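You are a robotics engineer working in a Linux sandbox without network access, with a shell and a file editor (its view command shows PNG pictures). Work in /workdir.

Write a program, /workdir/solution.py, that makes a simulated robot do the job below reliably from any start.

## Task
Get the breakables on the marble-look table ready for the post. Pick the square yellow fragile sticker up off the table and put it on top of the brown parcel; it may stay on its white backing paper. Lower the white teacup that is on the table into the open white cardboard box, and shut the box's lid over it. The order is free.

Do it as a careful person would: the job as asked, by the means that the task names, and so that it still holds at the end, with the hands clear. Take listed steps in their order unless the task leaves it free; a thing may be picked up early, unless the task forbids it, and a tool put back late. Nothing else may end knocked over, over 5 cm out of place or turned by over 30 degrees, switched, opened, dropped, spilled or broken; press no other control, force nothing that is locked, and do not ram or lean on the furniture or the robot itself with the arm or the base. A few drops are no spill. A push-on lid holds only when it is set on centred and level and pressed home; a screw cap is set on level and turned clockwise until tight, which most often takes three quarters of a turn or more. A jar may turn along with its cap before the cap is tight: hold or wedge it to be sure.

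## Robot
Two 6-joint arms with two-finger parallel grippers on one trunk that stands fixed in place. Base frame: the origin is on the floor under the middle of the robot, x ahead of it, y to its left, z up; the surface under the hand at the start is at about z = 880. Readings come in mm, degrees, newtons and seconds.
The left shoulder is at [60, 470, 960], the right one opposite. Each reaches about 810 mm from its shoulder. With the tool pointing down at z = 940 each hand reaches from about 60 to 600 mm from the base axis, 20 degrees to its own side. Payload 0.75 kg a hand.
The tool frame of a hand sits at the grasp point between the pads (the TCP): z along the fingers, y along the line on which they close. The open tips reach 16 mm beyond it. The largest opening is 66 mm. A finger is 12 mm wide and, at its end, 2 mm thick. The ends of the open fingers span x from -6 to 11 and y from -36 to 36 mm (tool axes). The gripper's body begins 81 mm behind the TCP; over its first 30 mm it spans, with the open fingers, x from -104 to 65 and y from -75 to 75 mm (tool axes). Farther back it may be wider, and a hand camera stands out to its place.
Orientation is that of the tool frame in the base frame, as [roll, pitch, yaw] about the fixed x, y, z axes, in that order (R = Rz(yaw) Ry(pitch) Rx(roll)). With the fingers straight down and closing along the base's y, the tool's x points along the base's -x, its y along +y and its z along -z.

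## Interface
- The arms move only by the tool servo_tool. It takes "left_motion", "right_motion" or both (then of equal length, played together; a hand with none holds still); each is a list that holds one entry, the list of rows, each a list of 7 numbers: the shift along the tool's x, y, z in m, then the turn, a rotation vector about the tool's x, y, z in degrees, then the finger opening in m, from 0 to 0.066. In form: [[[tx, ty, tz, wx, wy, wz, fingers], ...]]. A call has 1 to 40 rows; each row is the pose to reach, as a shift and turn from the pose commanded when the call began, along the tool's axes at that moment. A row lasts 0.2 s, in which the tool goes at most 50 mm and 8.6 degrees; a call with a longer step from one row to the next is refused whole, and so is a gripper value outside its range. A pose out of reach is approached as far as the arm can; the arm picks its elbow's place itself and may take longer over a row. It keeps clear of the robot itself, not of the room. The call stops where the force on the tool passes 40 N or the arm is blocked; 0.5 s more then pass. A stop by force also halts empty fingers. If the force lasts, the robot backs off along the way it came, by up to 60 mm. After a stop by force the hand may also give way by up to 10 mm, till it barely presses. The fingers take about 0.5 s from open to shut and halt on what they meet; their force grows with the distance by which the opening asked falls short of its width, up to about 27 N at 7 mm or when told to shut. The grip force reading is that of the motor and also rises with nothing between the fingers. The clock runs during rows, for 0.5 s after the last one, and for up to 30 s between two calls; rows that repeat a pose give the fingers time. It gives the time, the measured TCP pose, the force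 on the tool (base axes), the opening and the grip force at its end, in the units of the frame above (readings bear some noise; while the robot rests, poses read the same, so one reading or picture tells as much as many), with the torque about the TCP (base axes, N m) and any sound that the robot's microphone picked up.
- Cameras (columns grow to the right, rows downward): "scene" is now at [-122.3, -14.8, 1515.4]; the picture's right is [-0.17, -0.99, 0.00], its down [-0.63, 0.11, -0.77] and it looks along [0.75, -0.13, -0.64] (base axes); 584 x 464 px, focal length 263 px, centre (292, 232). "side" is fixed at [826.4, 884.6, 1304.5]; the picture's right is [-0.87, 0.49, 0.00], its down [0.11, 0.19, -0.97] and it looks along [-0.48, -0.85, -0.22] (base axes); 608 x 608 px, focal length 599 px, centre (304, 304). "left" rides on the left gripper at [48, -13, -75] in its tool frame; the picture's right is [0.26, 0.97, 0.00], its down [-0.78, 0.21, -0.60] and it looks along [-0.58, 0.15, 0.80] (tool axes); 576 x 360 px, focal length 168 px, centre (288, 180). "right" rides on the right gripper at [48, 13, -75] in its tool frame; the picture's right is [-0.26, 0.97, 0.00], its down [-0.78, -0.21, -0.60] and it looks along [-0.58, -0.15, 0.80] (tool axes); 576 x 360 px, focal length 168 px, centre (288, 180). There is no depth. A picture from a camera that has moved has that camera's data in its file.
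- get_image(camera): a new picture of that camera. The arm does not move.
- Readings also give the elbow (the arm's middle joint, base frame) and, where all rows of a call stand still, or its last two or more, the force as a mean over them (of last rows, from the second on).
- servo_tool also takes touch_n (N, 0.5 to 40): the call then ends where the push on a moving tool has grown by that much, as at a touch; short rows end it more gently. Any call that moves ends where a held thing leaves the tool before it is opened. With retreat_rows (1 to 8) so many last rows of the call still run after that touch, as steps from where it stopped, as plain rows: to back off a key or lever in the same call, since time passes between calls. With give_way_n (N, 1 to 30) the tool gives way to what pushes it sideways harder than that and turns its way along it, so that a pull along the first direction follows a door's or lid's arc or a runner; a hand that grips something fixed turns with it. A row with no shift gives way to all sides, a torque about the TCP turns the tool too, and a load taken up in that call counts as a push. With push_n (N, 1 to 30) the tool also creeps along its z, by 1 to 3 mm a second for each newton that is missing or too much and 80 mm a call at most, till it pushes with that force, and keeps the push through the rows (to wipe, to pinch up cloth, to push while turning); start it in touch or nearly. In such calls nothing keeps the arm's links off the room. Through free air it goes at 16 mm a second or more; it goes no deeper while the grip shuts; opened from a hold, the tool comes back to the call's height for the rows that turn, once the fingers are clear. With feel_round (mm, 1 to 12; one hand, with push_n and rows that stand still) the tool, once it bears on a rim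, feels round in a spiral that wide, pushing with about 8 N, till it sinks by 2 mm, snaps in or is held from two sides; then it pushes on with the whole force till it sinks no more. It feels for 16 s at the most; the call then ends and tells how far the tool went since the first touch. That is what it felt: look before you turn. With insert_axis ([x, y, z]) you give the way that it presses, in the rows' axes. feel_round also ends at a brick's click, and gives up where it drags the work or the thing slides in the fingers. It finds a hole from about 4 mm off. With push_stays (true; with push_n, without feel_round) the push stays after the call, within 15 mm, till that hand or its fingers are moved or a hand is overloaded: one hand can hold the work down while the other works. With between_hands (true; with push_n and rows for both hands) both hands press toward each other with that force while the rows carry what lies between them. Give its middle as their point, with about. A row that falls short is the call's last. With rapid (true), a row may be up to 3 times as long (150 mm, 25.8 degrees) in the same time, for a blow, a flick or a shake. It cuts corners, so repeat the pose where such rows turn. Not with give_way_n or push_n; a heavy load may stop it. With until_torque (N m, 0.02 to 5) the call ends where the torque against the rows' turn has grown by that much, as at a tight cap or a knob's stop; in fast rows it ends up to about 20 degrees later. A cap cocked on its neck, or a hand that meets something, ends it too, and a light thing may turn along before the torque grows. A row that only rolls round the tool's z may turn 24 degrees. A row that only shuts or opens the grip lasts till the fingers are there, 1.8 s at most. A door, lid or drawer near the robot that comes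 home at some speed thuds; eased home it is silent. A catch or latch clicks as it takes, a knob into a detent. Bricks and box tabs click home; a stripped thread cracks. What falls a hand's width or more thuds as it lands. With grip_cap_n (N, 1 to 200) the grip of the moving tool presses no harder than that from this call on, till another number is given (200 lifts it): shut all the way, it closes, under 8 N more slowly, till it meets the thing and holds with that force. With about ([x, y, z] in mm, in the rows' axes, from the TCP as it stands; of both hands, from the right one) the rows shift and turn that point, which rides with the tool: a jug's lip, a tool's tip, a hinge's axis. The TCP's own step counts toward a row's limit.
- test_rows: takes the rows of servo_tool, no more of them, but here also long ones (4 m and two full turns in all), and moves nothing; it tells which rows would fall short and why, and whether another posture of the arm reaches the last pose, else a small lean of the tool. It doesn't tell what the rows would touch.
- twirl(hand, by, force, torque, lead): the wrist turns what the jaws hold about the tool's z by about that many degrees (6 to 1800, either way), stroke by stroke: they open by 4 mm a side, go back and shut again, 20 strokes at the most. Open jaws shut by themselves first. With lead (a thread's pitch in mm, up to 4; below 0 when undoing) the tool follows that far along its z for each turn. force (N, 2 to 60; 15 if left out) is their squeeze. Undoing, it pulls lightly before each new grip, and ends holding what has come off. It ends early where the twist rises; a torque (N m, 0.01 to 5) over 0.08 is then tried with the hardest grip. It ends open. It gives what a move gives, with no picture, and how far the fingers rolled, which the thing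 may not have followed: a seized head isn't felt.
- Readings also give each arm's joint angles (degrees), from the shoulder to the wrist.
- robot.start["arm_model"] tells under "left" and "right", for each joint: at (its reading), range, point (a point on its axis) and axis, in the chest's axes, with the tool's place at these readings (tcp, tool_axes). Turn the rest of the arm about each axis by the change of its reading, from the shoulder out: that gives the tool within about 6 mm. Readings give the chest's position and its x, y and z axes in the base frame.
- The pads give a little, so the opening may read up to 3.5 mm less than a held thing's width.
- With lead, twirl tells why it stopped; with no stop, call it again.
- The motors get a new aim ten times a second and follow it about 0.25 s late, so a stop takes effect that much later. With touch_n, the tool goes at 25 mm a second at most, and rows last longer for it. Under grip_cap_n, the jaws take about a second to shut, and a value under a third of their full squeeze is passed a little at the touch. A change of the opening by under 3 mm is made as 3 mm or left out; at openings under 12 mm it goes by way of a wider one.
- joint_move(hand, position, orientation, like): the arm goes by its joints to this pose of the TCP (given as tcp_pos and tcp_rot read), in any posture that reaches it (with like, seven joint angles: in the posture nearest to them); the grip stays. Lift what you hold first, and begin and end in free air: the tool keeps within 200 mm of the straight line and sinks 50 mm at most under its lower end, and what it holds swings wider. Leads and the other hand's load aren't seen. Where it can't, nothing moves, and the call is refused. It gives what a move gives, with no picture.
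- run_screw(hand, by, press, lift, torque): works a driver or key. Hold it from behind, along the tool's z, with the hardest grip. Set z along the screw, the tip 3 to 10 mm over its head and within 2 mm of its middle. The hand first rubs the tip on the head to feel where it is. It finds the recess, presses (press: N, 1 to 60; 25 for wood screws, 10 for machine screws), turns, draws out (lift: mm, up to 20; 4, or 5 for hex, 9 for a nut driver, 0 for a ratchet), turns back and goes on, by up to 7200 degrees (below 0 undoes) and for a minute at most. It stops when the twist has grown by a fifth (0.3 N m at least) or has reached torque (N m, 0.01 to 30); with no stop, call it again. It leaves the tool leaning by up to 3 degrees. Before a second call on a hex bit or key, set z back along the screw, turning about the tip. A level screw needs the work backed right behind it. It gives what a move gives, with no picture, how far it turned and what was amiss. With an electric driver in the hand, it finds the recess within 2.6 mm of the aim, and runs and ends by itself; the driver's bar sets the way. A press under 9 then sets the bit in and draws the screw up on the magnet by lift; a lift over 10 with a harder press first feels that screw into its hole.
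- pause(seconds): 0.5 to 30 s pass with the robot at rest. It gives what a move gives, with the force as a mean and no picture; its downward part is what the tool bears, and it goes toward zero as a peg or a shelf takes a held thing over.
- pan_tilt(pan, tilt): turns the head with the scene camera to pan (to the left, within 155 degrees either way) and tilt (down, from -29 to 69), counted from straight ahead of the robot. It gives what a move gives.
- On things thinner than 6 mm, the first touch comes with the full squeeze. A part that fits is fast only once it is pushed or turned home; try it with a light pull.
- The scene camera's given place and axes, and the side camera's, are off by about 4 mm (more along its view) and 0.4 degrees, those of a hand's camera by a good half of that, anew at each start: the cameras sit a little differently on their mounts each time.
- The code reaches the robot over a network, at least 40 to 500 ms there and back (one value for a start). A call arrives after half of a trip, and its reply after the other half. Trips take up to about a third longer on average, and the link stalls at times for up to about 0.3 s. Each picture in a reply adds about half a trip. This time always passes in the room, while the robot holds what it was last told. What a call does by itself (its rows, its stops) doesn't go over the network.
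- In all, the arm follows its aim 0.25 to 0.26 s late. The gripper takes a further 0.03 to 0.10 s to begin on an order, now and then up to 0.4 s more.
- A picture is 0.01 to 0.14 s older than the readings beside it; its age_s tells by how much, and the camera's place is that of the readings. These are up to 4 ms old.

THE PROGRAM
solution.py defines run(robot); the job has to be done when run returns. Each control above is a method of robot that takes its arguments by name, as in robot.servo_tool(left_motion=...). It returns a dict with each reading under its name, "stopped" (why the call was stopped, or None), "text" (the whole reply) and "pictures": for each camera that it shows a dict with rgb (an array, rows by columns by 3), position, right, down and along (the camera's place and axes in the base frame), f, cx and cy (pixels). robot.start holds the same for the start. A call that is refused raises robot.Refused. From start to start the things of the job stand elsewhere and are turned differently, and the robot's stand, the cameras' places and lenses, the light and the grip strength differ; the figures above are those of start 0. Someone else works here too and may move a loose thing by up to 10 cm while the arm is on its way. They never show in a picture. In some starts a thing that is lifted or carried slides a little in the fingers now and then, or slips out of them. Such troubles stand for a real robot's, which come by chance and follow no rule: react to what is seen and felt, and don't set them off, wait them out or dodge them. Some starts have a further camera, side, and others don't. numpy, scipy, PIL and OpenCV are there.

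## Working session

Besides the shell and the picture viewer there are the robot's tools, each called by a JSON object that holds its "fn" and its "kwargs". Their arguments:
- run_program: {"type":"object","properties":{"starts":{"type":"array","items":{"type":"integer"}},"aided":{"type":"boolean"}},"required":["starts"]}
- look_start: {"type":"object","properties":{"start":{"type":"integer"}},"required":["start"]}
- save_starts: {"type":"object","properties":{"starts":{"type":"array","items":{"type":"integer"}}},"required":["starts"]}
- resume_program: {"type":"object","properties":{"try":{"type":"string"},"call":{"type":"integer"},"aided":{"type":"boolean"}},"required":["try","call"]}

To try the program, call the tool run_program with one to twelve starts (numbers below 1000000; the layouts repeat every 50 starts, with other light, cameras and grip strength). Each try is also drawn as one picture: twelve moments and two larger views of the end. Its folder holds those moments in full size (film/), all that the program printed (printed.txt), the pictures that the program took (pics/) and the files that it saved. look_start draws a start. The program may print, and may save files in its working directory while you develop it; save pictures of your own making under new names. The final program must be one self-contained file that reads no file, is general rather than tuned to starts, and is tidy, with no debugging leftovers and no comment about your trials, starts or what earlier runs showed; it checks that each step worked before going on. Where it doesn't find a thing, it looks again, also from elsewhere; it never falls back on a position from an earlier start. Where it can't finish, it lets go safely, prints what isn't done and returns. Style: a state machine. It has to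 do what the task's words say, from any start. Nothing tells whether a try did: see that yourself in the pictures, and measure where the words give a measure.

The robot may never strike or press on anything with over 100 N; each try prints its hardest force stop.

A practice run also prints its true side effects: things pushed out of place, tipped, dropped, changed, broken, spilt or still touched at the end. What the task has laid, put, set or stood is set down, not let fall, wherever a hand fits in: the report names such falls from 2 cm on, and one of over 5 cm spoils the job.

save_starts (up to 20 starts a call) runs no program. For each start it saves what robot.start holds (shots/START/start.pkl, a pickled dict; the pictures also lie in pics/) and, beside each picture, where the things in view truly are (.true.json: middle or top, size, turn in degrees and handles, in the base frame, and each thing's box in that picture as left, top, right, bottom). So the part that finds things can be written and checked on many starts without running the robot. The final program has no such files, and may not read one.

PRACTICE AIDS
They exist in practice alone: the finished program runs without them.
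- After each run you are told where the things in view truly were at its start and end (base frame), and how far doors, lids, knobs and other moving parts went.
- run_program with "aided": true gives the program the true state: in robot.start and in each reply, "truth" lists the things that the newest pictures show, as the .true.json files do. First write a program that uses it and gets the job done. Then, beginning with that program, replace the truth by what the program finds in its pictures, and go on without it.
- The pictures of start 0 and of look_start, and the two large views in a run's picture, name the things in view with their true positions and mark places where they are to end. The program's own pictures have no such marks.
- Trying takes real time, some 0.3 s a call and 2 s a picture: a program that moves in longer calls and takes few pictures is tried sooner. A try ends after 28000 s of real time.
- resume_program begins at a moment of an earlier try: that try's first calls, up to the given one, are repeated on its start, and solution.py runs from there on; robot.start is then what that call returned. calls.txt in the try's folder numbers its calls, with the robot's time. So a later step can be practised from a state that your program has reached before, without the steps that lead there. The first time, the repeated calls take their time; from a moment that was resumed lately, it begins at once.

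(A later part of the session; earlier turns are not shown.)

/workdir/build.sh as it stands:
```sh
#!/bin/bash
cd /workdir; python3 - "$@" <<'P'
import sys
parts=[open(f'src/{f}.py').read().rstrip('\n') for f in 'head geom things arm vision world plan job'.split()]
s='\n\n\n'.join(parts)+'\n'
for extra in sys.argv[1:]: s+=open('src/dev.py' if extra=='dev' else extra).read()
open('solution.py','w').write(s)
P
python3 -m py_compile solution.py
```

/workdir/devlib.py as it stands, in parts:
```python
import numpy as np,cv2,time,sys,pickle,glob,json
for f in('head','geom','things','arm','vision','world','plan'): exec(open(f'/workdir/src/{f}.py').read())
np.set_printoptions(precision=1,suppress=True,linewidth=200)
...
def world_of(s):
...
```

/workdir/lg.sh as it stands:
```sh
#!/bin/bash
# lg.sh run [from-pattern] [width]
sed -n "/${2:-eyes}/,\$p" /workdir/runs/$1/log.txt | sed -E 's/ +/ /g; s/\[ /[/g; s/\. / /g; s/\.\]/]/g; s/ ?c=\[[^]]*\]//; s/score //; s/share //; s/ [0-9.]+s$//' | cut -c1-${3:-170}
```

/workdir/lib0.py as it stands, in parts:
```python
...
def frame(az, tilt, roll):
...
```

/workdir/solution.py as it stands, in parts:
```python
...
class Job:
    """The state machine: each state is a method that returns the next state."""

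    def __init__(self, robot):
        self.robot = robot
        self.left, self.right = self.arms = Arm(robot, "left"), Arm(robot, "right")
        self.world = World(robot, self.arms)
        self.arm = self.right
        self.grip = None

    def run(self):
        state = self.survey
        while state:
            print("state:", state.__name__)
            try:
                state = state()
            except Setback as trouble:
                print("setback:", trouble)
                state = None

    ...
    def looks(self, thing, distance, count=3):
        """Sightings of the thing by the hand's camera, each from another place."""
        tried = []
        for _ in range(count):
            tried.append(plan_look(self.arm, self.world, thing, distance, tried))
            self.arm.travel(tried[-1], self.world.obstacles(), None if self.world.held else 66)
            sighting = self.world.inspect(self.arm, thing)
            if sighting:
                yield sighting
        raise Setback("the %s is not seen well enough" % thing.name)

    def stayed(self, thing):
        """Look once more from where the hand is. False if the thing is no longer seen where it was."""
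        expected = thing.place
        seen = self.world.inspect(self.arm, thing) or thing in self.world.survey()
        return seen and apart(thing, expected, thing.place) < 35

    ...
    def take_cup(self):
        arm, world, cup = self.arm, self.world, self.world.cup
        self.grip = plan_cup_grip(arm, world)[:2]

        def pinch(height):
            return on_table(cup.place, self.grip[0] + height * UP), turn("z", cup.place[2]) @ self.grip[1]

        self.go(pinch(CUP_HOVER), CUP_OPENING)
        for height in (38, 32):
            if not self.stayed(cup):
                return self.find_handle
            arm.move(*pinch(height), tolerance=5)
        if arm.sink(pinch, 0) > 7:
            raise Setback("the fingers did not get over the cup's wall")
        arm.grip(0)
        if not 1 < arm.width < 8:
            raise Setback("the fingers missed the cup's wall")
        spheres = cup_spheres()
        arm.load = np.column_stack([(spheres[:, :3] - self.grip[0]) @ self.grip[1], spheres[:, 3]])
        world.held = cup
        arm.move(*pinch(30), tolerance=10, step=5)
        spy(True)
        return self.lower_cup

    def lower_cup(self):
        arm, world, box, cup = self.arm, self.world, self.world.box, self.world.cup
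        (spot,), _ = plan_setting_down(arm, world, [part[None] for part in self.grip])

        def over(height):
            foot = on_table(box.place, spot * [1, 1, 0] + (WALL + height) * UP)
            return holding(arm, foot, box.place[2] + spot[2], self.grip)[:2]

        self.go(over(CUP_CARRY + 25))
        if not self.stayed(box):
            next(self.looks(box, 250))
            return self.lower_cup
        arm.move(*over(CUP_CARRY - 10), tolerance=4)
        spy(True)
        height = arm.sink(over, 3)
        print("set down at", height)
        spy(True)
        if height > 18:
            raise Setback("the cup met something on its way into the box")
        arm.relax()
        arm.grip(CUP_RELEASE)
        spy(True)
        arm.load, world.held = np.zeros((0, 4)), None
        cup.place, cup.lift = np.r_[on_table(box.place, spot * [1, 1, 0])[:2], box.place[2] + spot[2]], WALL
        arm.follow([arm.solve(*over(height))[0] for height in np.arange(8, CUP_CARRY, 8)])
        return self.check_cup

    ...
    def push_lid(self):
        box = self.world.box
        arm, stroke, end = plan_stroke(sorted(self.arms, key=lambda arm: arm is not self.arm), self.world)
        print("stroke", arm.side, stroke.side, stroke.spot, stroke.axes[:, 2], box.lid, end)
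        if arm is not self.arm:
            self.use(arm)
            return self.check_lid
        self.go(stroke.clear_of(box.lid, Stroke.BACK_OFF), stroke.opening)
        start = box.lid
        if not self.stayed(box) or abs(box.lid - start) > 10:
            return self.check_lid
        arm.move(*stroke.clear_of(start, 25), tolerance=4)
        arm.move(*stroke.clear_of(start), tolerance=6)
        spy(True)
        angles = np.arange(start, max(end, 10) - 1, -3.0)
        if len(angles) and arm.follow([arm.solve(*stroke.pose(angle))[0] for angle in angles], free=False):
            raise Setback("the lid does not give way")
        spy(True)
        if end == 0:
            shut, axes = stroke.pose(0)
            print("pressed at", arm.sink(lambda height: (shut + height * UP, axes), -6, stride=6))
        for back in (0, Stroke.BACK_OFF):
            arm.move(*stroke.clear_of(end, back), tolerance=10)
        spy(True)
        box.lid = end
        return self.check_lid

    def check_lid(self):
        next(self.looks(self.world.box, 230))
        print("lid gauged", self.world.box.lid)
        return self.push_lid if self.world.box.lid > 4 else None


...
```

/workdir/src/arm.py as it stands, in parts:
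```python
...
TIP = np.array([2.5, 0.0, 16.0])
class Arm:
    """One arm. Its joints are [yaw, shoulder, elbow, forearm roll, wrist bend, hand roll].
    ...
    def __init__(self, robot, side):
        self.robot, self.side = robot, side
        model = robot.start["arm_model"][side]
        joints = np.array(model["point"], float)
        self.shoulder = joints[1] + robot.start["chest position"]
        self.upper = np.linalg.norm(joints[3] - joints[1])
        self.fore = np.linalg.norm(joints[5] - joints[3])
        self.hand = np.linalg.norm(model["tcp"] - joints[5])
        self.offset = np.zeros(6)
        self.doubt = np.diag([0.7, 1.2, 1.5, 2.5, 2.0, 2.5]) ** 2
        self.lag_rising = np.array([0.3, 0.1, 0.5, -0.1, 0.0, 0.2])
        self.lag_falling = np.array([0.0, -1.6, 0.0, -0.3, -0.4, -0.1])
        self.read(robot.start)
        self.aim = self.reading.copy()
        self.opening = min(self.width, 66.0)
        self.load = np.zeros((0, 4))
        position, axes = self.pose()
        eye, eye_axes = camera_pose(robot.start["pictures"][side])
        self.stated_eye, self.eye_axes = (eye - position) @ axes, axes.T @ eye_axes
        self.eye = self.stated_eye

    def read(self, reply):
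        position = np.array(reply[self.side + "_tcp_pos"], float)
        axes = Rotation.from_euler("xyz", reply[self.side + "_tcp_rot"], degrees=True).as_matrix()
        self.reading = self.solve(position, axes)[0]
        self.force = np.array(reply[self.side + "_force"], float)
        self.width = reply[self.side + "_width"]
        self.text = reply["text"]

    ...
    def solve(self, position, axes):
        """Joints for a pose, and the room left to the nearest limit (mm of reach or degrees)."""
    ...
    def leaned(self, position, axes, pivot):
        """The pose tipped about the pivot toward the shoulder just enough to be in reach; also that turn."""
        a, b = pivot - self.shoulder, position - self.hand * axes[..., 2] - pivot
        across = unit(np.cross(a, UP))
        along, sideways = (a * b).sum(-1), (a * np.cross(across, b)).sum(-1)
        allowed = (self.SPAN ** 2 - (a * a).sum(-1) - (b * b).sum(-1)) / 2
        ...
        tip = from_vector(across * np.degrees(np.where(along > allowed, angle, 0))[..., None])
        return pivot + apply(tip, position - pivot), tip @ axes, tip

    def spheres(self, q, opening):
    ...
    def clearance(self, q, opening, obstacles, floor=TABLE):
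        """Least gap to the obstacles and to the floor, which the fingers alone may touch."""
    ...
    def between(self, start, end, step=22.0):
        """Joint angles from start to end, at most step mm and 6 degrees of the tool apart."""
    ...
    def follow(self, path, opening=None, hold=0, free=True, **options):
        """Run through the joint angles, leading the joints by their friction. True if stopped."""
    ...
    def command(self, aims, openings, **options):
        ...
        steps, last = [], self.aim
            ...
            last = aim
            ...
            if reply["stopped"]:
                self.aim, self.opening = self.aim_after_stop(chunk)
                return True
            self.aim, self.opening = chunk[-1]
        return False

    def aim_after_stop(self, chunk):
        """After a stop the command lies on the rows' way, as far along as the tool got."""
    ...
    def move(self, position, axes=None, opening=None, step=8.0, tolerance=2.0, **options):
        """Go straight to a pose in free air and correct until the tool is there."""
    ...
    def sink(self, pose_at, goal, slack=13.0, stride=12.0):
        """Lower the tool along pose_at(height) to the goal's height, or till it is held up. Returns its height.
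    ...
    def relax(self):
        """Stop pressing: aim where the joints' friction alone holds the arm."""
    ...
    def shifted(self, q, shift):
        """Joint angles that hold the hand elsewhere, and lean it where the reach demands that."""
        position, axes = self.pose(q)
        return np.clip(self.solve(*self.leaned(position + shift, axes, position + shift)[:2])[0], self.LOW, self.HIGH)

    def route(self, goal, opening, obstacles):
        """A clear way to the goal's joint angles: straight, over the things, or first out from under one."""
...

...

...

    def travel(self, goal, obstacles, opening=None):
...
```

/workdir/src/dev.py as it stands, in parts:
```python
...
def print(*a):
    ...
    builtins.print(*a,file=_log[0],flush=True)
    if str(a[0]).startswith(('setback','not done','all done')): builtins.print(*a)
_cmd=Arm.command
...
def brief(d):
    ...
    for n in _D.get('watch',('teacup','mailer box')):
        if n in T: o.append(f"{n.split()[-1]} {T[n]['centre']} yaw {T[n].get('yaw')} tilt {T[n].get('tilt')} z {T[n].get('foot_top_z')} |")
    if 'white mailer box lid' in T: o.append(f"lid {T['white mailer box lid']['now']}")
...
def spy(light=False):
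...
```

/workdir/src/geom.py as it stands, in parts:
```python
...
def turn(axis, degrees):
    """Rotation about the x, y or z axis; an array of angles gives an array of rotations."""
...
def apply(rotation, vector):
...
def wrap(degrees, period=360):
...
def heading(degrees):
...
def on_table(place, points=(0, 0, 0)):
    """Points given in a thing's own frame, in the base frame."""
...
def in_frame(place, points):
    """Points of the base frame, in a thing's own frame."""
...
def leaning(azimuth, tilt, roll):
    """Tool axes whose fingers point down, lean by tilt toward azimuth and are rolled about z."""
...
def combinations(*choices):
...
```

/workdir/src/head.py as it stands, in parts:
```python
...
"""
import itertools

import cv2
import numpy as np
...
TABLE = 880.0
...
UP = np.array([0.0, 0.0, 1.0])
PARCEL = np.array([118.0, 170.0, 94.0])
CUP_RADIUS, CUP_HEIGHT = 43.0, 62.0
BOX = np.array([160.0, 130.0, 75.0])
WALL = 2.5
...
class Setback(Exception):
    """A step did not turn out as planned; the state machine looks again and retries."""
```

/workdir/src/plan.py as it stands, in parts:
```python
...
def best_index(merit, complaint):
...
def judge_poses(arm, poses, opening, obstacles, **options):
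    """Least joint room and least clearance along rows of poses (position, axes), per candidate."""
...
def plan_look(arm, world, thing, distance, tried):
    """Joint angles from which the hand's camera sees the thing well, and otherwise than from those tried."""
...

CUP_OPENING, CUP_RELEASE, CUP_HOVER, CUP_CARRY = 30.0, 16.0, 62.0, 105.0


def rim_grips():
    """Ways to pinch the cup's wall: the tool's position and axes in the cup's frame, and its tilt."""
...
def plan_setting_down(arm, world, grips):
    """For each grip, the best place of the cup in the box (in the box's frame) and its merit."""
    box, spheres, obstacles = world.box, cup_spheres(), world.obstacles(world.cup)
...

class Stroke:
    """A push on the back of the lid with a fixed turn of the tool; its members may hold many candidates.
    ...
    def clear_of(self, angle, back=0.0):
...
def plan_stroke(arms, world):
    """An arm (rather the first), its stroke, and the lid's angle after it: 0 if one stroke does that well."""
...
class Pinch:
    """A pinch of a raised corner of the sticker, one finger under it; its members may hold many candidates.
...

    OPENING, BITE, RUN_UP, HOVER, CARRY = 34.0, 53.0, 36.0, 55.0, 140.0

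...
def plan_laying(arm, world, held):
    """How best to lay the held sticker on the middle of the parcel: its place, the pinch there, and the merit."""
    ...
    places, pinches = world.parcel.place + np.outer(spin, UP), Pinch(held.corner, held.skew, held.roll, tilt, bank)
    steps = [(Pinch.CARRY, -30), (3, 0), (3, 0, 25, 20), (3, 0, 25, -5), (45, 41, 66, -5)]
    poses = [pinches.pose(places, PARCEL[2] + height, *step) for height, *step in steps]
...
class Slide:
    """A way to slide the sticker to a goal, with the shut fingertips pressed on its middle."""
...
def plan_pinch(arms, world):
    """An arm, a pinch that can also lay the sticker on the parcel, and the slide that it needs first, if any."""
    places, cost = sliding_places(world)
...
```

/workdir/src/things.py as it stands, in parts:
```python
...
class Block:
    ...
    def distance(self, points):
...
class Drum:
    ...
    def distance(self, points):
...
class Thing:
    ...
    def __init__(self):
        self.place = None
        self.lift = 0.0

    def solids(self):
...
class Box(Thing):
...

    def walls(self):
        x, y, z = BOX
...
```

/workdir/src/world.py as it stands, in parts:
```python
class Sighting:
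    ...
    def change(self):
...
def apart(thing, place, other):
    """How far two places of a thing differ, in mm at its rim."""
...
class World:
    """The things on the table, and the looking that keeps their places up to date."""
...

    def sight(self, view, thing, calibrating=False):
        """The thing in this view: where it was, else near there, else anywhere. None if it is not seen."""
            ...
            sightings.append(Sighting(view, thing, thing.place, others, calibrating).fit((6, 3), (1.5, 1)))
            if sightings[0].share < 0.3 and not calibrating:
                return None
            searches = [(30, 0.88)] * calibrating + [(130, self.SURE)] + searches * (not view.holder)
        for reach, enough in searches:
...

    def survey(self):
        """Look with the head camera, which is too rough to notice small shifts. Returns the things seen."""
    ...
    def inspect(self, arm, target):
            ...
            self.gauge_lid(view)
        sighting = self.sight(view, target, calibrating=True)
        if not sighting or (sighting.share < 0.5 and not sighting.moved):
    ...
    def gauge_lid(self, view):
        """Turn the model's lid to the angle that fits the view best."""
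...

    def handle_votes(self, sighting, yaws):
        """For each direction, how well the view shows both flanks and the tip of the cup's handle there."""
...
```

```bash
cd /workdir && cat > src/job.py <<'E'
# ---------------------------------------------------------------- the job

class Job:
    """The state machine: each state is a method that returns the next state."""

    CUP, LID, STICKER = "the cup in the box", "the lid shut", "the sticker on the parcel"
    MOST_SETBACKS, MOST_STATES = 6, 45

    def __init__(self, robot):
        self.robot = robot
        self.arms = [Arm(robot, "right"), Arm(robot, "left")]
        self.world = World(robot, self.arms)
        self.arm, self.hold, self.slide = self.arms[0], None, None
        self.chore, self.done = self.CUP, set()
        self.setbacks, self.states = Counter(), Counter()

    def run(self):
        state = self.survey
        while state and sum(self.setbacks.values()) < 4 * self.MOST_SETBACKS:
            print("state:", state.__name__)
            try:
                self.states[self.chore] += 1
                if self.states[self.chore] % self.MOST_STATES == 0:
                    raise Setback("no progress")
                state = state()
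            except (Setback, self.robot.Refused) as trouble:
                print("setback:", trouble)
                self.setbacks[self.chore] += 1
                state = self.recover
        missing = [chore for chore in (self.CUP, self.LID, self.STICKER) if chore not in self.done]
        print("not done: " + ", ".join(missing) if missing else "all done")

    # Steps that several states share.

    def worth_trying(self, chore):
        return chore not in self.done and self.setbacks[chore] < self.MOST_SETBACKS and self.states[chore] < self.MOST_STATES

    def by_preference(self):
        return sorted(self.arms, key=lambda arm: arm is not self.arm)

    def park(self, arm):
        goal = arm.solve(arm.shoulder + [220, 0, 240], leaning(0, 0, 0))[0]
        if abs(goal - arm.joints).max() > 8:
            arm.travel(goal, self.world.obstacles(), 66)

    def use(self, arm):
        """Work on with this arm. True if that is a change."""
        changed = arm is not self.arm
        if changed:
            self.park(self.arm)
            self.arm = arm
        return changed

    def go(self, pose, opening=None):
        self.arm.travel(self.arm.solve(*pose)[0], self.world.obstacles(), opening)

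    def require(self, *things):
        """Look round with the head, then from above with each hand, until these things have a place."""
        world = self.world
        for pan, tilt in ((30, 45), (-30, 45), (0, 55), (0, 40)):
            if any(thing.lost for thing in things):
                self.robot.pan_tilt(pan=pan, tilt=tilt)
                world.survey()
        for arm, azimuth in itertools.product(self.arms, (15, 50)):
            if any(thing.lost for thing in things):
                self.use(arm)
                inward = -np.sign(arm.shoulder[1]) * azimuth
                self.go((arm.shoulder + 400 * heading(inward) + 270 * UP, leaning(inward, 40, 180)), 66)
                world.survey(arm)
        for thing in things:
            if thing.lost:
                raise Setback("the %s is nowhere to be seen" % thing.name)

    def looks(self, thing, distance, count=3):
        """Sightings of the thing by the hand's camera, each from another place."""
        tried = []
        for _ in range(count):
            tried.append(plan_look(self.arm, self.world, thing, distance, tried))
            self.arm.travel(tried[-1], self.world.obstacles(), None if self.world.held else 66)
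            sighting = self.world.inspect(self.arm, thing, gauging=True)
            if sighting:
                yield sighting
        thing.lost = True
        raise Setback("the %s is not seen well enough" % thing.name)

    def stayed(self, thing):
        """Look once more from where the hand is. False if the thing is no longer seen where it was."""
        expected = thing.place
        seen = self.world.inspect(self.arm, thing)
        if not seen or self.world.held:
            seen = thing in self.world.survey() or seen
        return seen and apart(thing, expected, thing.place) < 35

    def take_up(self, thing, spheres, widest):
        self.arm.grip(0)
        if not 0.6 < self.arm.width < widest:
            raise Setback("the fingers missed the %s" % thing.name)
        self.world.held, self.arm.load = thing, spheres

    def let_go(self, place, lift=0.0):
        thing, self.world.held, self.arm.load = self.world.held, None, np.zeros((0, 4))
        thing.place, thing.lift = place, lift

    # Choosing what to do, and recovering.

    def survey(self):
        for arm in self.by_preference():
            self.park(arm)
        self.world.survey()
        return self.choose

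    def choose(self):
        for self.chore, state in ((self.CUP, self.find_box), (self.LID, self.check_lid), (self.STICKER, self.find_parcel)):
            if self.worth_trying(self.chore) and (self.chore != self.LID or self.CUP in self.done):
                return state
        self.park(self.arm)
        return None

    def recover(self):
        """Get clear of whatever the hand is at, then try again with what it holds, or else look afresh."""
        arm, world = self.arm, self.world
        arm.relax()
        if world.held and arm.width < 0.6:
            print("the %s has slipped out of the fingers" % world.held.name)
            world.held.lost = True
            self.let_go(np.r_[arm.pose()[0][:2], world.held.place[2]])
        if not world.held:
            arm.grip(max(arm.opening, CUP_RELEASE))
        arm.withdraw(world.obstacles())
        if not world.held:
            arm.forget_offset()
            return self.survey
        if not self.worth_trying(self.chore):
            return self.put_back
        return self.lower_cup if world.held is world.cup else self.lay_sticker

    def put_back(self):
        """Set the held thing down where it was taken."""
        thing = self.world.held
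        if thing is self.world.cup:
            self.go(self.hold.pose(self.arm, thing.place, CUP_HOVER))
            self.set_cup_down(thing.place, 0)
        else:
            self.go(self.hold.pose(thing.place, Pinch.CARRY, Pinch.LEAD))
            self.lay_down(self.hold, thing.place, 0)
        return self.survey

    # The cup.

    def find_box(self):
        self.require(self.world.box, self.world.cup)
        self.use(self.arms[0])
        next(self.looks(self.world.box, 230))
        return self.check_cup if self.world.boxed(self.world.cup.place) else self.find_handle

    def find_handle(self):
        yaws, votes = np.arange(0, 360, 2), 0
        for sighting in self.looks(self.world.cup, 190, 5):
            votes += self.world.handle_votes(sighting, yaws)
            yaw = yaws[votes.argmax()]
            if votes.max() > votes[abs(wrap(yaws - yaw)) > 20].max() + 0.22:
                self.world.cup.place[2] = yaw
                return self.take_cup

    def take_cup(self):
        arm, cup = self.arm, self.world.cup
        self.hold = grip = plan_cup_grip(arm, self.world)
        self.go(grip.pose(arm, cup.place, CUP_HOVER), CUP_OPENING)
        for height in (38, 32):
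            if not self.stayed(cup):
                return self.find_handle
            arm.move(*grip.pose(arm, cup.place, height), tolerance=5)
        if arm.sink(lambda height: grip.pose(arm, cup.place, height), 0) > 7:
            raise Setback("the fingers did not get over the cup's wall")
        self.take_up(cup, grip.load(), 8)
        arm.move(*grip.pose(arm, cup.place, 30), tolerance=10, step=5)
        spy(True)
        return self.lower_cup

    def lower_cup(self):
        arm, box = self.arm, self.world.box
        (spot,), (merit,) = plan_setting_down(arm, self.world, self.hold.pick(None))
        if not np.isfinite(merit):
            return self.put_back
        self.go(self.hold.pose(arm, box.inside(spot), CUP_CARRY + 25))
        if self.setbacks[self.chore] > self.relooked or not self.stayed(box):
            self.relooked = self.setbacks[self.chore]
            next(self.looks(box, 250))
            return self.lower_cup
        arm.move(*self.hold.pose(arm, box.inside(spot), CUP_CARRY - 10), tolerance=4)
        spy(True)
        self.set_cup_down(box.inside(spot), WALL)
        return self.check_cup

    relooked = 0

    def set_cup_down(self, place, floor):
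        arm = self.arm
        height = arm.sink(lambda height: self.hold.pose(arm, place, floor + height), 3)
        print("set down at", height)
        spy(True)
        if height > 18:
            raise Setback("the cup met something on its way down")
        arm.relax()
        arm.grip(CUP_RELEASE)
        spy(True)
        self.let_go(place)
        arm.follow([arm.solve(*self.hold.pose(arm, place, height))[0] for height in np.arange(10, CUP_CARRY, 8)])

    def check_cup(self):
        for sighting in self.looks(self.world.box, 230):
            cup = self.world.sight(sighting.view, self.world.cup)
            if cup:
                self.world.cup.place = cup.place
                if not self.world.boxed(cup.place):
                    raise Setback("the cup is not in the box")
                self.done.add(self.CUP)
                self.chore = self.LID
                return self.push_lid

    # The lid.

    def push_lid(self):
        box = self.world.box
        arm, stroke, end = plan_stroke(self.by_preference(), self.world)
        print("stroke", arm.side, stroke.side, stroke.spot, stroke.axes[:, 2], box.lid, end)
        if self.use(arm):
            return self.check_lid
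        start = box.lid
        self.go(stroke.clear_of(start, Stroke.BACK_OFF), stroke.opening)
        if not self.stayed(box):
            return self.check_lid
        box.touched = True
        arm.move(*stroke.clear_of(start, 25), tolerance=4)
        arm.move(*stroke.clear_of(start), tolerance=6)
        spy(True)
        angles = np.arange(start, max(end, 10) - 1, -3.0)
        if len(angles) and arm.follow([arm.solve(*stroke.pose(angle))[0] for angle in angles], free=False):
            raise Setback("the lid does not give way")
        box.lid = end
        spy(True)
        if end == 0:
            shut, axes = stroke.pose(0)
            print("pressed at", arm.sink(lambda height: (shut + height * UP, axes), -6, stride=6))
        for back in (0, Stroke.BACK_OFF):
            arm.move(*stroke.clear_of(end, back), tolerance=10)
        spy(True)
        return self.check_lid

    def check_lid(self):
        self.require(self.world.box)
        next(self.looks(self.world.box, 230))
        print("lid gauged", self.world.box.lid)
        if self.world.box.lid > 4:
            return self.push_lid
        self.done.add(self.LID)
        return self.survey

    # The sticker.

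    def find_parcel(self):
        world = self.world
        self.require(world.parcel, world.sticker)
        if world.sticker.lift:
            return self.check_sticker
        arm, _, slide = plan_pinch(self.arms[::-1], world)
        self.use(slide.arm if slide else arm)
        next(self.looks(world.parcel, 230))
        return self.find_sticker

    def find_sticker(self):
        next(self.looks(self.world.sticker, 170))
        arm, self.hold, self.slide = plan_pinch(self.by_preference(), self.world)
        print("pinch", arm.side, self.hold.members, self.slide and (self.slide.arm.side, self.slide.goal - self.slide.start, self.slide.axes[:, 2]))
        if self.use(self.slide.arm if self.slide else arm):
            return self.find_sticker
        return self.slide_sticker if self.slide else self.take_sticker

    def slide_sticker(self):
        arm, sticker, slide = self.arm, self.world.sticker, self.slide
        again = self.check_sticker if sticker.lift else self.find_sticker
        self.go(slide.pose(0, Pinch.HOVER), 0)
        if not self.stayed(sticker):
            return again
        slide.start = sticker.place
        arm.move(*slide.pose(0, 15), tolerance=4)
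        touch = arm.sink(lambda height: slide.pose(0, height), -15, slack=7, stride=6)
        print("touch", touch)
        spy(True)
        shares = np.linspace(0, 1, int(apart(sticker, slide.start, slide.goal) / 6) + 2)
        if touch > 12 or arm.follow([arm.solve(*slide.pose(share, touch - 6))[0] for share in shares], free=False):
            raise Setback("the sticker does not slide")
        spy(True)
        sticker.place = slide.goal
        arm.move(arm.pose()[0] + 40 * UP, tolerance=10)
        return again

    def take_sticker(self):
        arm, sticker, pinch = self.arm, self.world.sticker, self.hold

        def before_corner(height):
            return pinch.pose(sticker.place, height, Pinch.RUN_UP, Pinch.OPENING)

        self.go(before_corner(Pinch.HOVER), Pinch.OPENING)
        for height in (25, 14):
            if not self.stayed(sticker):
                return self.find_sticker
            arm.move(*before_corner(height), tolerance=4)
        touch = arm.sink(before_corner, -15, slack=7, stride=6)
        print("touch", touch)
        if touch > 12:
            raise Setback("the finger did not get down to the table")
        arm.move(*before_corner(touch + 1.5), tolerance=3)
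        spy()
        arm.move(*pinch.pose(sticker.place, touch + 1.5, 0, Pinch.OPENING), step=4, tolerance=3)
        spy()
        closing = [pinch.pose(sticker.place, touch + 2, 0, opening) for opening in np.linspace(Pinch.OPENING, 0, 6)[1:]]
        arm.follow([arm.solve(*pose)[0] for pose in closing], 0)
        self.take_up(sticker, pinch.load(), 5)
        spy()
        if arm.follow(arm.between(arm.joints, arm.shifted(arm.joints, 130 * UP), 12)):
            raise Setback("the sticker did not come up")
        spy()
        return self.lay_sticker

    def lay_sticker(self):
        arm, parcel = self.arm, self.world.parcel
        place, pinch, merit = plan_laying(arm, self.world, self.hold)
        print("laying", place, pinch.members, merit)
        if not np.isfinite(merit):
            return self.put_back
        spin = place - parcel.place
        self.go(pinch.pose(place, PARCEL[2] + Pinch.CARRY, Pinch.LEAD))
        if not self.stayed(parcel):
            next(self.looks(parcel, 280))
            return self.lay_sticker
        spy(True)
        self.lay_down(pinch, parcel.place + spin, PARCEL[2])
        return self.check_sticker

    def lay_down(self, pinch, place, top):
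        """Unroll the sheet from its far end, pin it with the upper finger and peel the lower one off its glue."""
        arm = self.arm

        def trace(steps, opening=None, **options):
            poses = [pinch.pose(place, top + height, *rest) for height, *rest in steps]
            if arm.follow([arm.solve(*pose)[0] for pose in poses], opening, **options) and self.world.held:
                raise Setback("the sticker did not get down")

        trace([(height, Pinch.LEAD * min(height / 100, 1) ** 2) for height in np.arange(Pinch.CARRY, 10, -8)])
        spy()
        touch = arm.sink(lambda height: pinch.pose(place, top + height), -15, slack=7, stride=6)
        print("touch", touch)
        if touch > 15:
            raise Setback("the sticker did not get down")
        self.let_go(place, top)
        trace([(touch + 3, 0, opening) for opening in (0, 8, 16, 25)], 25)
        spy()
        trace([(touch + 4, 0, 25, tilt) for tilt in np.linspace(pinch.tilt, -5, 14)])
        spy()
        touch = arm.sink(lambda height: pinch.pose(place, top + height, 0, 25, -5), -15, slack=7, stride=4)
        print("touch", touch)
        trace([(touch - 5, opening - 25, opening, -5) for opening in np.linspace(25, 66, 9)[1:]], 66, hold=2, free=False)
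        spy()
        trace([(height, 41, 66, -5) for height in range(5, 50, 8)])
        spy()

    def check_sticker(self):
        world = self.world
        next(self.looks(world.sticker, 170))
        if (abs(in_frame(world.parcel.place, on_table(world.sticker.place))[:2]) > PARCEL[:2] / 2 - 35).any():
            self.slide = Slide(self.by_preference(), world, np.r_[world.parcel.place[:2], world.sticker.place[2]])
            if np.isfinite(self.slide.merit):
                return self.check_sticker if self.use(self.slide.arm) else self.slide_sticker
        self.done.add(self.STICKER)
        return self.choose


def run(robot):
    Job(robot).run()
E
python3 - <<'E'
import re
def sub(f,*pairs):
    s=open(f'src/{f}.py').read()
    for a,b in zip(pairs[::2],pairs[1::2]):
        assert a in s,(f,a); s=s.replace(a,b)
    open(f'src/{f}.py','w').write(s)
sub('head','import itertools\n','import itertools\nfrom collections import Counter\n')
sub('things','''        self.place = None
        self.lift = 0.0
''','''        self.place, self.lift, self.lost = None, 0.0, True
''','''    def walls(self):''','''    def inside(self, spot):
        """The place on the table of a spot [x, y, yaw] in the box's frame."""
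        return np.r_[on_table(self.place, spot * [1, 1, 0])[:2], self.place[2] + spot[2]]

    def walls(self):''')
sub('arm','''        self.offset = np.zeros(6)
        self.doubt = np.diag([0.7, 1.2, 1.5, 2.5, 2.0, 2.5]) ** 2
''','''        self.forget_offset()
''','''    def read(self, reply):''','''    def forget_offset(self):
        self.offset = np.zeros(6)
        self.doubt = np.diag([0.7, 1.2, 1.5, 2.5, 2.0, 2.5]) ** 2

    def read(self, reply):''','''                self.aim, self.opening = self.aim_after_stop(chunk)
''','''                self.aim, self.opening = self.aim_after_stop(chunk)
                if "commanded pose is now the measured" in reply["text"]:
                    self.aim = self.reading.copy()
''','''    def route(self, goal''','''    def withdraw(self, obstacles):
        """Back out upward or along the fingers, whichever stays clearer of the things."""
        position, axes = self.pose()
        height = np.clip(TABLE + 170 - position[2], 30, 100)
        ways = [self.between(self.joints, self.shifted(self.joints, height * way), 8) for way in (UP, -axes[:, 2])]
        self.follow(max(ways, key=lambda way: np.minimum(self.clearance(way, self.opening, obstacles), 20).mean()))

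    def route(self, goal''')
s=open('src/world.py').read()
old=s[s.index('    def survey(self):'):s.index('        sighting = self.sight(view, target, calibrating=True)')]
new='''    def boxed(self, place):
        return (abs(in_frame(self.box.place, on_table(place))[:2]) < BOX[:2] / 2 - CUP_RADIUS + 10).all()

    def on_parcel(self, place):
        return not self.parcel.lost and (abs(in_frame(self.parcel.place, on_table(place))[:2]) < PARCEL[:2] / 2).all()

    def survey(self, arm=None):
        """Look over the whole table, which is too rough to notice small shifts. Returns the things seen."""
        view, seen = self.view(arm), []
        for thing in self.things:
            lift = thing.lift
            for thing.lift in [lift] + [PARCEL[2] - lift] * (thing is self.sticker and thing.lost):
                sighting = None if thing is self.held else self.sight(view, thing, anywhere=True)
                if sighting and (not thing.lift or self.on_parcel(sighting.place)):
                    if thing.lost or apart(thing, thing.place, sighting.place) > 35:
                        thing.place, thing.lost = sighting.place, False
                    seen.append(thing)
                    break
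            else:
                thing.lift = lift
        return seen

    def inspect(self, arm, target, gauging=False):
        """Look closely at the target and what stands round it. Returns the target's sighting, or None."""
        view = self.view(arm)
        if gauging and target is self.box and target.touched:
            self.gauge_lid(view)
        if gauging and target is self.sticker and not target.lift:
            self.gauge_curl(view)
'''
s=s.replace(old,new)
s=s.replace('''    def handle_votes''','''    def gauge_curl(self, view):
        """Turn the sticker's model so that its raised corners are the ones that the view shows raised."""
        sticker, scores = self.sticker, []
        places = sticker.place, sticker.place + 90 * UP
        for sticker.place in places:
            sighting = self.sight(view, sticker, calibrating=True)
            scores.append(sighting.score if sighting else 0)
        sticker.place = places[int(scores[1] > scores[0] + 0.02)]

    def handle_votes''')
s=s.replace("def sight(self, view, thing, calibrating=False):","def sight(self, view, thing, calibrating=False, anywhere=False):").replace("searches * (not view.holder)","searches * anywhere")
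s=s.replace("if sightings[0].share < 0.3 and not calibrating:","if sightings[0].share < 0.3 and not calibrating and not thing.lost:")
open('src/world.py','w').write(s)
s=open('src/plan.py').read()
old=s[s.index('def rim_grips():'):s.index('class Stroke:')]
new='''CUP_SPHERES = np.array([(*(radius - size) * heading(angle) + z * UP, size) for angle in range(0, 360, 30)
                        for radius, z, size in ((43, 52, 14), (39, 26, 16))] + [(0, 0, 22, 22), (58, 0, 44, 11), (55, 0, 28, 10)])


class Grip:
    """A pinch of the cup's wall, at an angle from the handle; its members may hold many candidates."""

    def __init__(self, *members):
        angle, self.tilt, roll = self.members = np.broadcast_arrays(*members)
        self.axes = turn("z", angle) @ turn("y", 3) @ leaning(90, self.tilt, roll)
        self.position = (CUP_RADIUS - 2.2) * heading(angle) + CUP_HEIGHT * UP + apply(self.axes, 25 * UP - TIP)

    def pick(self, index):
        return Grip(*(member[index] for member in self.members))

    def upright(self, place, height):
        """The tool's pose with the cup upright and its foot at that height over the place."""
        spin = turn("z", place[..., 2])
        return place * [1, 1, 0] + (TABLE + height) * UP + apply(spin, self.position), spin @ self.axes

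    def pose(self, arm, place, height):
        """The same, but with the cup leaning on its foot where the reach is short."""
        return arm.leaned(*self.upright(place, height), place * [1, 1, 0] + (TABLE + height) * UP)

    def load(self):
        """Spheres that cover the cup, in the tool's frame."""
        centres = (CUP_SPHERES[:, :3] - self.position[..., None, :]) @ self.axes
        return np.concatenate([centres, 0 * centres[..., :1] + CUP_SPHERES[:, 3:]], -1)


def plan_setting_down(arm, world, grips):
    """For each grip, the best spot for the cup in the box's frame, and its merit."""
    box, obstacles = world.box, world.obstacles(world.cup)
    spots = np.column_stack(combinations((0, -9, 9, -18, 18), (0, -5, -9), np.arange(0, 360, 15)))
    spots = spots[abs(wrap(spots[:, 2], 180)) <= 60]
    places = np.array([box.inside(spot) for spot in spots])
    grip, spot = combinations(np.arange(len(grips.tilt)), np.arange(len(spots)))
    merit, gap = np.zeros(len(grip)), np.full(len(grip), 30.0)
    for height, most_lean in ((0, 15), (CUP_CARRY / 2, 25), (CUP_CARRY, 35)):
        live = np.flatnonzero(gap > 0)
        held = grips.pick(grip[live])
        position, axes = held.pose(arm, places[spot[live]], WALL + height)
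        lean = np.degrees(np.arccos(np.clip((axes[:, 2] * held.axes[:, 2]).sum(1), -1, 1)))
        room, hand_gap = judge_poses(arm, [(position, axes)], CUP_RELEASE, obstacles)
        centres = position[:, None] + held.load()[..., :3] @ np.swapaxes(axes, 1, 2)
        cup_gap = np.min([(solid.distance(centres) - CUP_SPHERES[:, 3]).min(1) for solid in box.obstacles()], axis=0)
        gap[live] = np.where(lean < most_lean, np.min([gap[live], hand_gap, cup_gap], axis=0), -np.inf)
        merit[live] += 0.13 * np.minimum(room, 8) + 0.03 * np.clip(hand_gap, 0, 30) - 2 * lean / most_lean
    merit = np.where(gap > 0, merit + gap, -np.inf).reshape(-1, len(spots))
    return spots[merit.argmax(1)], merit.max(1)


def plan_cup_grip(arm, world):
    """A grip that takes the cup where it stands and can also set it down in the box."""
    grips = Grip(*combinations(np.arange(60, 301, 20), (0, -12, 12, -24, 24, -36, 36), (0, 180)))
    poses = [grips.upright(world.cup.place, height) for height in (0, CUP_HOVER)]
    room, gap = judge_poses(arm, poses, CUP_OPENING, world.obstacles(world.cup))
    merit = 0.3 * np.minimum(gap, 35) + 0.4 * np.minimum(room, 10) - 0.12 * abs(grips.tilt)
    merit -= 0.008 * abs(arm.solve(*poses[0])[0] - arm.joints).max(1)
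    usable = np.flatnonzero(gap > 5)
    if not len(usable):
        raise Setback("no room to take the cup")
    merit = merit[usable] + plan_setting_down(arm, world, grips.pick(usable))[1]
    return grips.pick(usable[best_index(merit, "no grip brings the cup into the box")])


'''
s=s.replace(old,new).replace("CUP_RELEASE, CUP_HOVER, CUP_CARRY = 30.0, 16.0, 62.0, 105.0\n\n\nCUP_SPH","CUP_RELEASE, CUP_HOVER, CUP_CARRY = 30.0, 16.0, 62.0, 105.0\nCUP_SPH")
s=s.replace("OPENING, BITE, RUN_UP, HOVER, CARRY = 34.0, 53.0, 36.0, 55.0, 140.0","OPENING, BITE, RUN_UP, HOVER, CARRY, LEAD = 34.0, 53.0, 36.0, 55.0, 140.0, -35.0").replace("(Pinch.CARRY, -30)","(Pinch.CARRY, Pinch.LEAD)")
open('src/plan.py','w').write(s)
sub('arm','just enough to be in reach; also that turn."""','just enough to be in reach."""','tip @ axes, tip\n','tip @ axes\n','position + shift)[:2])[0]','position + shift))[0]')
sub('dev',"o.append(f\"{n.split()[-1]} {T[n]['centre']} yaw","o.append(f\"{n.split()[-1]} {T[n]['centre']} {T[n].get('own_corners','')} yaw")
E
cat > src/only_sticker.py <<'E'

_D['watch']=('fragile sticker','small parcel')
_ji2=Job.__init__
def _jinit2(self,robot):
    _ji2(self,robot); self.done|={self.CUP,self.LID}
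Job.__init__=_jinit2
E
./build.sh dev src/only_sticker.py && cat > t17.py <<'E'
from devlib import *
for s in range(40):
    W,arms,d,T=world_of(s); arm=arms[1]; t0=time.time()
    try:
        g=plan_cup_grip(arm,W); (spot,),(m,)=plan_setting_down(arm,W,g.pick(None)); o=f"{np.array(g.members)} {spot} m {m:.0f}"
    except Setback as e: o=e
    print(s,o,'%.0fs'%(time.time()-t0),end=' | ')
E
OMP_NUM_THREADS=1 python3 t17.py | sed -E 's/ +/ /g; s/\. / /g'
```

```text
0 [300 0 180] [-18 -5 45] m 21 4s | 1 [60 0 0] [ 18 -5 135] m 21 4s | 2 [300 0 180] [-18 -5 45] m 21 4s | 3 [160 0 0] [ 9 -5 45] m 17 4s | 4 [60 0 0] [ 9 -5 135] m 19 2s | 5 [300 0 180] [-18 -5 45] m 21 5s | 6 [60 0 0] [ 18 -5 135] m 19 4s | 7 [300 0 180] [-18 -5 45] m 21 4s | 8 [60 0 0] [ 0 -9 150] m 13 2s | 9 [300 0 180] [-18 -5 45] m 21 4s | 10 [300 0 180] [-18 -5 45] m 21 4s | 11 [60 0 0] [ 18 -5 135] m 21 4s | 12 [200 24 0] [ 0 -9 0] m 6 4s | 13 [300 0 180] [-18 -5 45] m 21 4s | 14 [300 0 180] [-18 -5 45] m 21 3s | 15 [160 12 0] [ 9 -9 45] m 15 4s | 16 [300 0 180] [-18 -5 45] m 21 4s | 17 [60 0 0] [ 18 -5 135] m 21 4s | 18 [300 0 180] [-18 -5 45] m 21 4s | 19 [300 0 180] [-18 -5 45] m 21 4s | 20 [300 0 180] [-18 -5 45] m 21 4s | 21 [60 0 0] [ 18 -5 135] m 21 4s | 22 [300 0 180] [-18 -5 45] m 20 4s | 23 [60 0 0] [ 18 -5 135] m 21 4s | 24 [260 12 0] [ 9 0 330] m 10 3s | 25 [160 12 0] [ 9 -5 45] m 18 4s | 26 [140 24 180] [ 9 -5 210] m 18 1s | 27 [300 0 180] [-18 -5 45] m 21 4s | 28 [220 0 180] [ -9 -5 135] m 20 4s | 29 [60 0 0] [ 9 -5 135] m 19 2s | 30 [60 0 0] [ 9 -5 135] m 19 4s | 31 [300 0 180] [-18 -5 45] m 21 3s | 32 [300 -12 180] [-18 -5 45] m 20 4s | 33 [300 0 180] [-18 -5 45] m 21 4s | 34 [60 0 0] [ 18 -5 135] m 20 4s | 35 [60 0 0] [ 18 -5 135] m 21 4s | 36 [300 0 180] [-18 -5 45] m 21 4s | 37 [300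 0 180] [-18 -5 45] m 21 4s | 38 [ 60 -12 0] [ 9 -5 135] m 21 4s | 39 [220 0 180] [ -9 -5 135] m 20 4s | 
```

{"fn": "run_program", "kwargs": {"starts": [39,27], "aided": true}}

```text
start 39: the program ran to its end; ended at 492 s after 316 calls; force stops 1, the hardest at 40 N; side effects: none; picture: runs/019_start39/film.png
truly, at the start (base frame, mm): fragile sticker middle [550.0, 70.0, 883.0], its own corners [[598.0, 121.0, 884.0], [500.0, 116.0, 895.0], [502.0, 19.0, 884.0], [601.0, 23.0, 893.0]], 100% lying open; small parcel middle [337.0, 55.0, 927.0], turned 61.0 degrees; teacup middle [323.0, -370.0, 911.0], turned -71.0 degrees; white mailer box top [559.0, -305.0, 882.0], turned 100.0 degrees; white mailer box lid middle [477.0, -319.0, 1033.0], turned to 105.0 degrees (shut 0.0, open 115.0); mailer box middle [559.0, -305.0, 917.0], turned 100.0 degrees
truly, at the end (base frame, mm): fragile sticker middle [528.0, 104.0, 884.0], its own corners [[587.0, 143.0, 888.0], [499.0, 140.0, 909.0], [469.0, 67.0, 885.0], [565.0, 47.0, 891.0]], 98% lying open; small parcel middle [337.0, 55.0, 927.0], turned 61.0 degrees; teacup middle [323.0, -370.0, 911.0], turned -71.0 degrees; white mailer box top [559.0, -305.0, 882.0], turned 100.0 degrees; white mailer box lid middle [477.0, -319.0, 1033.0], turned to 105.0 degrees (shut 0.0, open 115.0); mailer box middle [559.0, -305.0, 917.0], turned 100.0 degrees
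truly, parts that move: white mailer box lid turns from 0 (shut) to 115 (open) degrees: 105 at the start, 105 to 105 on the way, 105 at the end
setback: no progress
not done: the sticker on the parcel

start 27: the program ran to its end; ended at 597 s after 327 calls; force stops 1, the hardest at 40 N; side effects: none; picture: runs/019_start27/film.png
truly, at the start (base frame, mm): fragile sticker middle [500.0, 20.0, 883.0], its own corners [[548.0, 71.0, 884.0], [450.0, 66.0, 895.0], [452.0, -31.0, 884.0], [551.0, -27.0, 893.0]], 100% lying open; small parcel middle [332.0, 27.0, 927.0], turned -88.0 degrees; teacup middle [308.0, -412.0, 911.0], turned 137.0 degrees; white mailer box top [504.0, -273.0, 882.0], turned -27.0 degrees; white mailer box lid middle [541.0, -199.0, 1033.0], turned to 105.0 degrees (shut 0.0, open 115.0); mailer box middle [504.0, -273.0, 917.0], turned -27.0 degrees
truly, at the end (base frame, mm): fragile sticker middle [552.0, 84.0, 883.0], its own corners [[616.0, 115.0, 886.0], [525.0, 136.0, 903.0], [489.0, 55.0, 885.0], [582.0, 22.0, 892.0]], 100% lying open; small parcel middle [332.0, 27.0, 927.0], turned -88.0 degrees; teacup middle [308.0, -412.0, 911.0], turned 137.0 degrees; white mailer box top [504.0, -273.0, 882.0], turned -27.0 degrees; white mailer box lid middle [541.0, -199.0, 1033.0], turned to 105.0 degrees (shut 0.0, open 115.0); mailer box middle [504.0, -273.0, 917.0], turned -27.0 degrees
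truly, parts that move: white mailer box lid turns from 0 (shut) to 115 (open) degrees: 105 at the start, 105 to 105 on the way, 105 at the end
setback: the fingers missed the sticker
setback: no progress
not done: the sticker on the parcel
```

```bash
cd /workdir && ./lg.sh 019_start39 "state: find_parcel" 200 | head -75
```

```text
state: find_parcel
 [l t: 18.2] n=30 p=[316.7 75.6 1116.9] q=[-57 25 51 1 90 89] F=[-8.5 14.2 -8.3] w=66.0 
 sight left parcel [352.8 53.6 59.2] 0.85 0.80 err [15.8 -1.4 -1.8] chg [-0.4 -0.8 -0.7 -0.7 -1.4 0.4]
 sight left sticker NONE [550 70 137.4]
state: find_sticker
 [l t: 24.1] n=23 p=[542.4 131.3 961.2] q=[-26 39 69 -44 44 69] F=[2.6 -1.5 5.2] w=66.0 
 sight left sticker [554.8 55.5 136.3] 0.85 1.00 err [4.8 -14.5 -1 ] chg [0.5 0.7 0.1 -2.2 -1.1 -1 ]
 sight left sticker NONE [550 70 137.4]
 sight left sticker [554.8 55.5 136.3] 0.85 1.00 err [4.8 -14.5 -1 ] chg [0.5 0.7 0.1 -2.2 -1.1 -1 ]
 sight left parcel NONE [337 55 61]
pinch left (array(0), array(-15), array(-90), array(45), array(0)) None
state: take_sticker
 [l t: 31.1] n=20 p=[500 128 951.6] q=[-31 31 84 -40 30 -34] F=[15.9 -8.1 -3.4] w=34.0 
 sight left sticker [555.5 56.7 136.4] 0.96 0.88 err [5.5 -13.3 -1 ] chg [-0.1 0.2 0 -0.3 -0.4 -0.1]
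 sight left parcel NONE [337 55 61]
 [l t: 32.7] n=3 p=[499.3 124 932.2] q=[-32 33 86 -45 26 -28] F=[2.7 -0.9 6.5] w=34.0 
 [l t: 33.6] n=1 p=[498.7 122.8 927.5] q=[-32 33 86 -46 27 -27] F=[-12.4 7.8 1.2] w=34.0 
 sight left sticker [556.6 56.4 136.9] 0.95 0.79 err [6.6 -13.6 -0.5] chg [-0 0.2 -0.1 -0.3 -0.3 0 ]
 sight left parcel NONE [337 55 61]
 [l t: 35.1] n=2 p=[501.1 122.1 915.4] q=[-32 35 86 -49 25 -24] F=[1.4 1 4.1] w=34.0 
 [l t: 36.4] n=3 p=[501.4 123.2 910.4] q=[-32 35 86 -49 25 -25] F=[0.5 1.1 5.8] w=34.0 
 [l t: 37.7] n=3 p=[501.8 123 906.2] q=[-32 36 87 -50 24 -24] F=[2.4 0.7 6.4] w=34.0 
 [l t: 39.0] n=3 p=[502.5 122 906.1] q=[-32 36 87 -51 23 -22] F=[-5.6 4.1 9.7] w=33.6 
touch 2.743881060301419
 [l t: 39.9] n=1 p=[499.9 123.2 905.6] q=[-32 36 87 -50 24 -23] F=[11 -7.3 -4.2] w=33.6 
 TRUTH sticker [550.0, 70.0, 883.0] [[598.0, 121.0, 884.0], [500.0, 116.0, 895.0], [502.0, 19.0, 884.0], [601.0, 23.0, 893.0]] yaw None tilt None z None | parcel [337.0, 55.0, 927.0] yaw 61.0 tilt 0 z
 [l t: 43.2] n=10 p=[519.5 93.4 908 ] q=[-34 41 78 -43 26 -32] F=[-13.2 8.8 2.3] w=34.0 
 TRUTH sticker [548.0, 68.0, 884.0] [[598.0, 118.0, 886.0], [500.0, 115.0, 897.0], [499.0, 18.0, 885.0], [598.0, 20.0, 892.0]] yaw None tilt None z None | parcel [337.0, 55.0, 927.0] yaw 61.0 tilt 0 z
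 [l t: 45.5] n=5 p=[512.9 100.9 895.9] q=[-33 40 81 -48 24 -27] F=[14.3 -8 0.9] w=1.6 
 [l t: 47.0] n=4 p=[513 101.7 896 ] q=[-33 40 82 -48 23 -26] F=[13.6 -8.6 0.8] w=1.6 
 TRUTH sticker [547.0, 69.0, 886.0] [[597.0, 119.0, 884.0], [500.0, 112.0, 898.0], [497.0, 21.0, 892.0], [596.0, 23.0, 904.0]] yaw None tilt None z None | parcel [337.0, 55.0, 927.0] yaw 61.0 tilt 0 z
 [l t: 50.6] n=12 p=[511.7 101.4 1022.8] q=[-33 31 70 -27 40 -51] F=[-0.3 -1.4 -7.5] w=1.6 
 TRUTH sticker [543.0, 77.0, 985.0] [[594.0, 124.0, 996.0], [499.0, 114.0, 1024.0], [494.0, 28.0, 977.0], [592.0, 32.0, 964.0]] yaw None tilt None z None | parcel [337.0, 55.0, 927.0] yaw 61.0 tilt 0 
state: lay_sticker
laying [352.8 53.6 59.2] (array(0), array(-15), array(-90), array(45), array(0)) -inf
state: put_back
 [l t: 52.4] n=2 p=[533 75.2 1034.4] q=[-35 37 58 -24 44 -55] F=[-15.3 10.6 -5.1] w=1.6 
 [l t: 56.4] n=17 p=[514.6 102.5 905.1] q=[-33 39 80 -45 25 -29] F=[2.1 -0.7 4.7] w=1.6 
 TRUTH sticker [547.0, 71.0, 884.0] [[597.0, 120.0, 887.0], [501.0, 113.0, 906.0], [497.0, 23.0, 886.0], [596.0, 23.0, 893.0]] yaw None tilt None z None | parcel [337.0, 55.0, 927.0] yaw 61.0 tilt 0 z
 [l t: 58.4] n=3 p=[513.5 104 899.3] q=[-33 40 81 -47 24 -27] F=[2.3 -1.5 4.8] w=1.6 
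 [l t: 59.7] n=3 p=[514.7 103.3 895.5] q=[-33 40 82 -50 23 -24] F=[1.3 -1 8.3] w=1.6 
 [l t: 61.0] n=3 p=[516.6 102.5 894.6] q=[-33 40 82 -52 22 -23] F=[1.2 -0.8 10.2] w=1.6 
touch 3.3072381163195814
 [l t: 62.5] n=4 p=[520.8 96.4 905.6] q=[-33 41 79 -45 25 -30] F=[-13.6 8.3 1.8] w=24.8 
 TRUTH sticker [548.0, 69.0, 884.0] [[601.0, 116.0, 888.0], [504.0, 114.0, 900.0], [496.0, 23.0, 886.0], [594.0, 18.0, 895.0]] yaw None tilt None z None | parcel [337.0, 55.0, 927.0] yaw 61.0 tilt 0 z
 [l t: 66.6] n=14 p=[498.8 105.2 875.8] q=[-40 77 5 2 105 -72] F=[9.7 -6.7 -3.2] w=24.8 
 TRUTH sticker [547.0, 65.0, 883.0] [[591.0, 119.0, 887.0], [496.0, 103.0, 902.0], [502.0, 11.0, 884.0], [600.0, 21.0, 891.0]] yaw None tilt None z None | parcel [337.0, 55.0, 927.0] yaw 61.0 tilt 0 z
touch -19.037679149173528
 [l t: 69.9] n=10 p=[511.3 99.5 910.5] q=[-40 75 2 2 104 -70] F=[-5.1 3.7 14.5] w=65.6 
 TRUTH sticker [552.0, 57.0, 888.0] [[597.0, 111.0, 889.0], [500.0, 99.0, 892.0], [505.0, 4.0, 892.0], [603.0, 15.0, 909.0]] yaw None tilt None z None | parcel [337.0, 55.0, 927.0] yaw 61.0 tilt 0 z [
 [l t: 72.4] n=6 p=[496.4 115.2 931.3] q=[-40 71 6 2 109 -70] F=[13 -12.9 0.4] w=66.0 
 TRUTH sticker [546.0, 64.0, 883.0] [[594.0, 116.0, 886.0], [498.0, 105.0, 900.0], [499.0, 12.0, 885.0], [598.0, 18.0, 893.0]] yaw None tilt None z None | parcel [337.0, 55.0, 927.0] yaw 61.0 tilt 0 z
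state: survey
 [l t: 79.5] n=29 p=[273.5 466.3 1202.2] q=[-0 -8 70 -1 120 1] F=[9 -1.4 8.3] w=66.0 
 sight scene parcel [334.7 53.3 61.9] 0.71 1.00 err [-2.3 -1.7 0.9] chg 0
 sight scene box [559.8 -304.1 101.1] 0.78 1.00 err [0.8 0.9 1.3] chg 0
 sight scene tape NONE None
 sight scene cup [321.7 -361.1 0 ] 0.84 1.00 err [3 -3.3 0 ] chg 0
 sight scene sticker [539.3 64.6 138.4] 0.75 0.70 err [-6.7 0.6 -0.6] chg 0
state: choose
state: find_parcel
 [l t: 89.4] n=29 p=[338.9 74.6 1114.6] q=[-55 29 45 1 92 90] F=[-7 11.7 -6.6] w=66.0 
 sight left parcel [345.4 41.5 60.8] 0.85 0.95 err [8.4 -13.5 -0.2] chg [0.4 -0.2 0 -0.2 0.1 0.1]
 sight left sticker [556.5 49 138 ] 0.73 0.34 err [10.5 -15 -0.9] chg 0
state: find_sticker
 [l t: 95.4] n=23 p=[547.3 115.9 954.1] q=[-27 42 65 -42 45 66] F=[1.8 -1.3 4.2] w=66.0 
 sight left sticker [557.6 51.6 137.8] 0.83 1.00 err [11.6 -12.4 -1.1] chg [0.2 0.3 -0.1 -0.3 -0 0.1]
 sight left sticker NONE [546 64 139]
 sight left sticker [557.6 51.6 137.8] 0.83 1.00 err [11.6 -12.4 -1.1] chg [0.2 0.3 -0.1 -0.3 -0 0.1]
 sight left parcel NONE [337 55 61]
pinch left (array(0), array(-15), array(-90), array(45), array(0)) None
state: take_sticker
 [l t: 102.7] n=20 p=[502.8 118 953.9] q=[-32 32 82 -38 29 -39] F=[16 -8.2 -2 ] w=34.0 
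 sight left sticker [557 52.9 138.7] 0.85 0.91 err [11 -11.1 -0.3] chg [-0 0.1 -0.1 -0 -0.1 -0 ]
 sight left parcel NONE [337 55 61]
```

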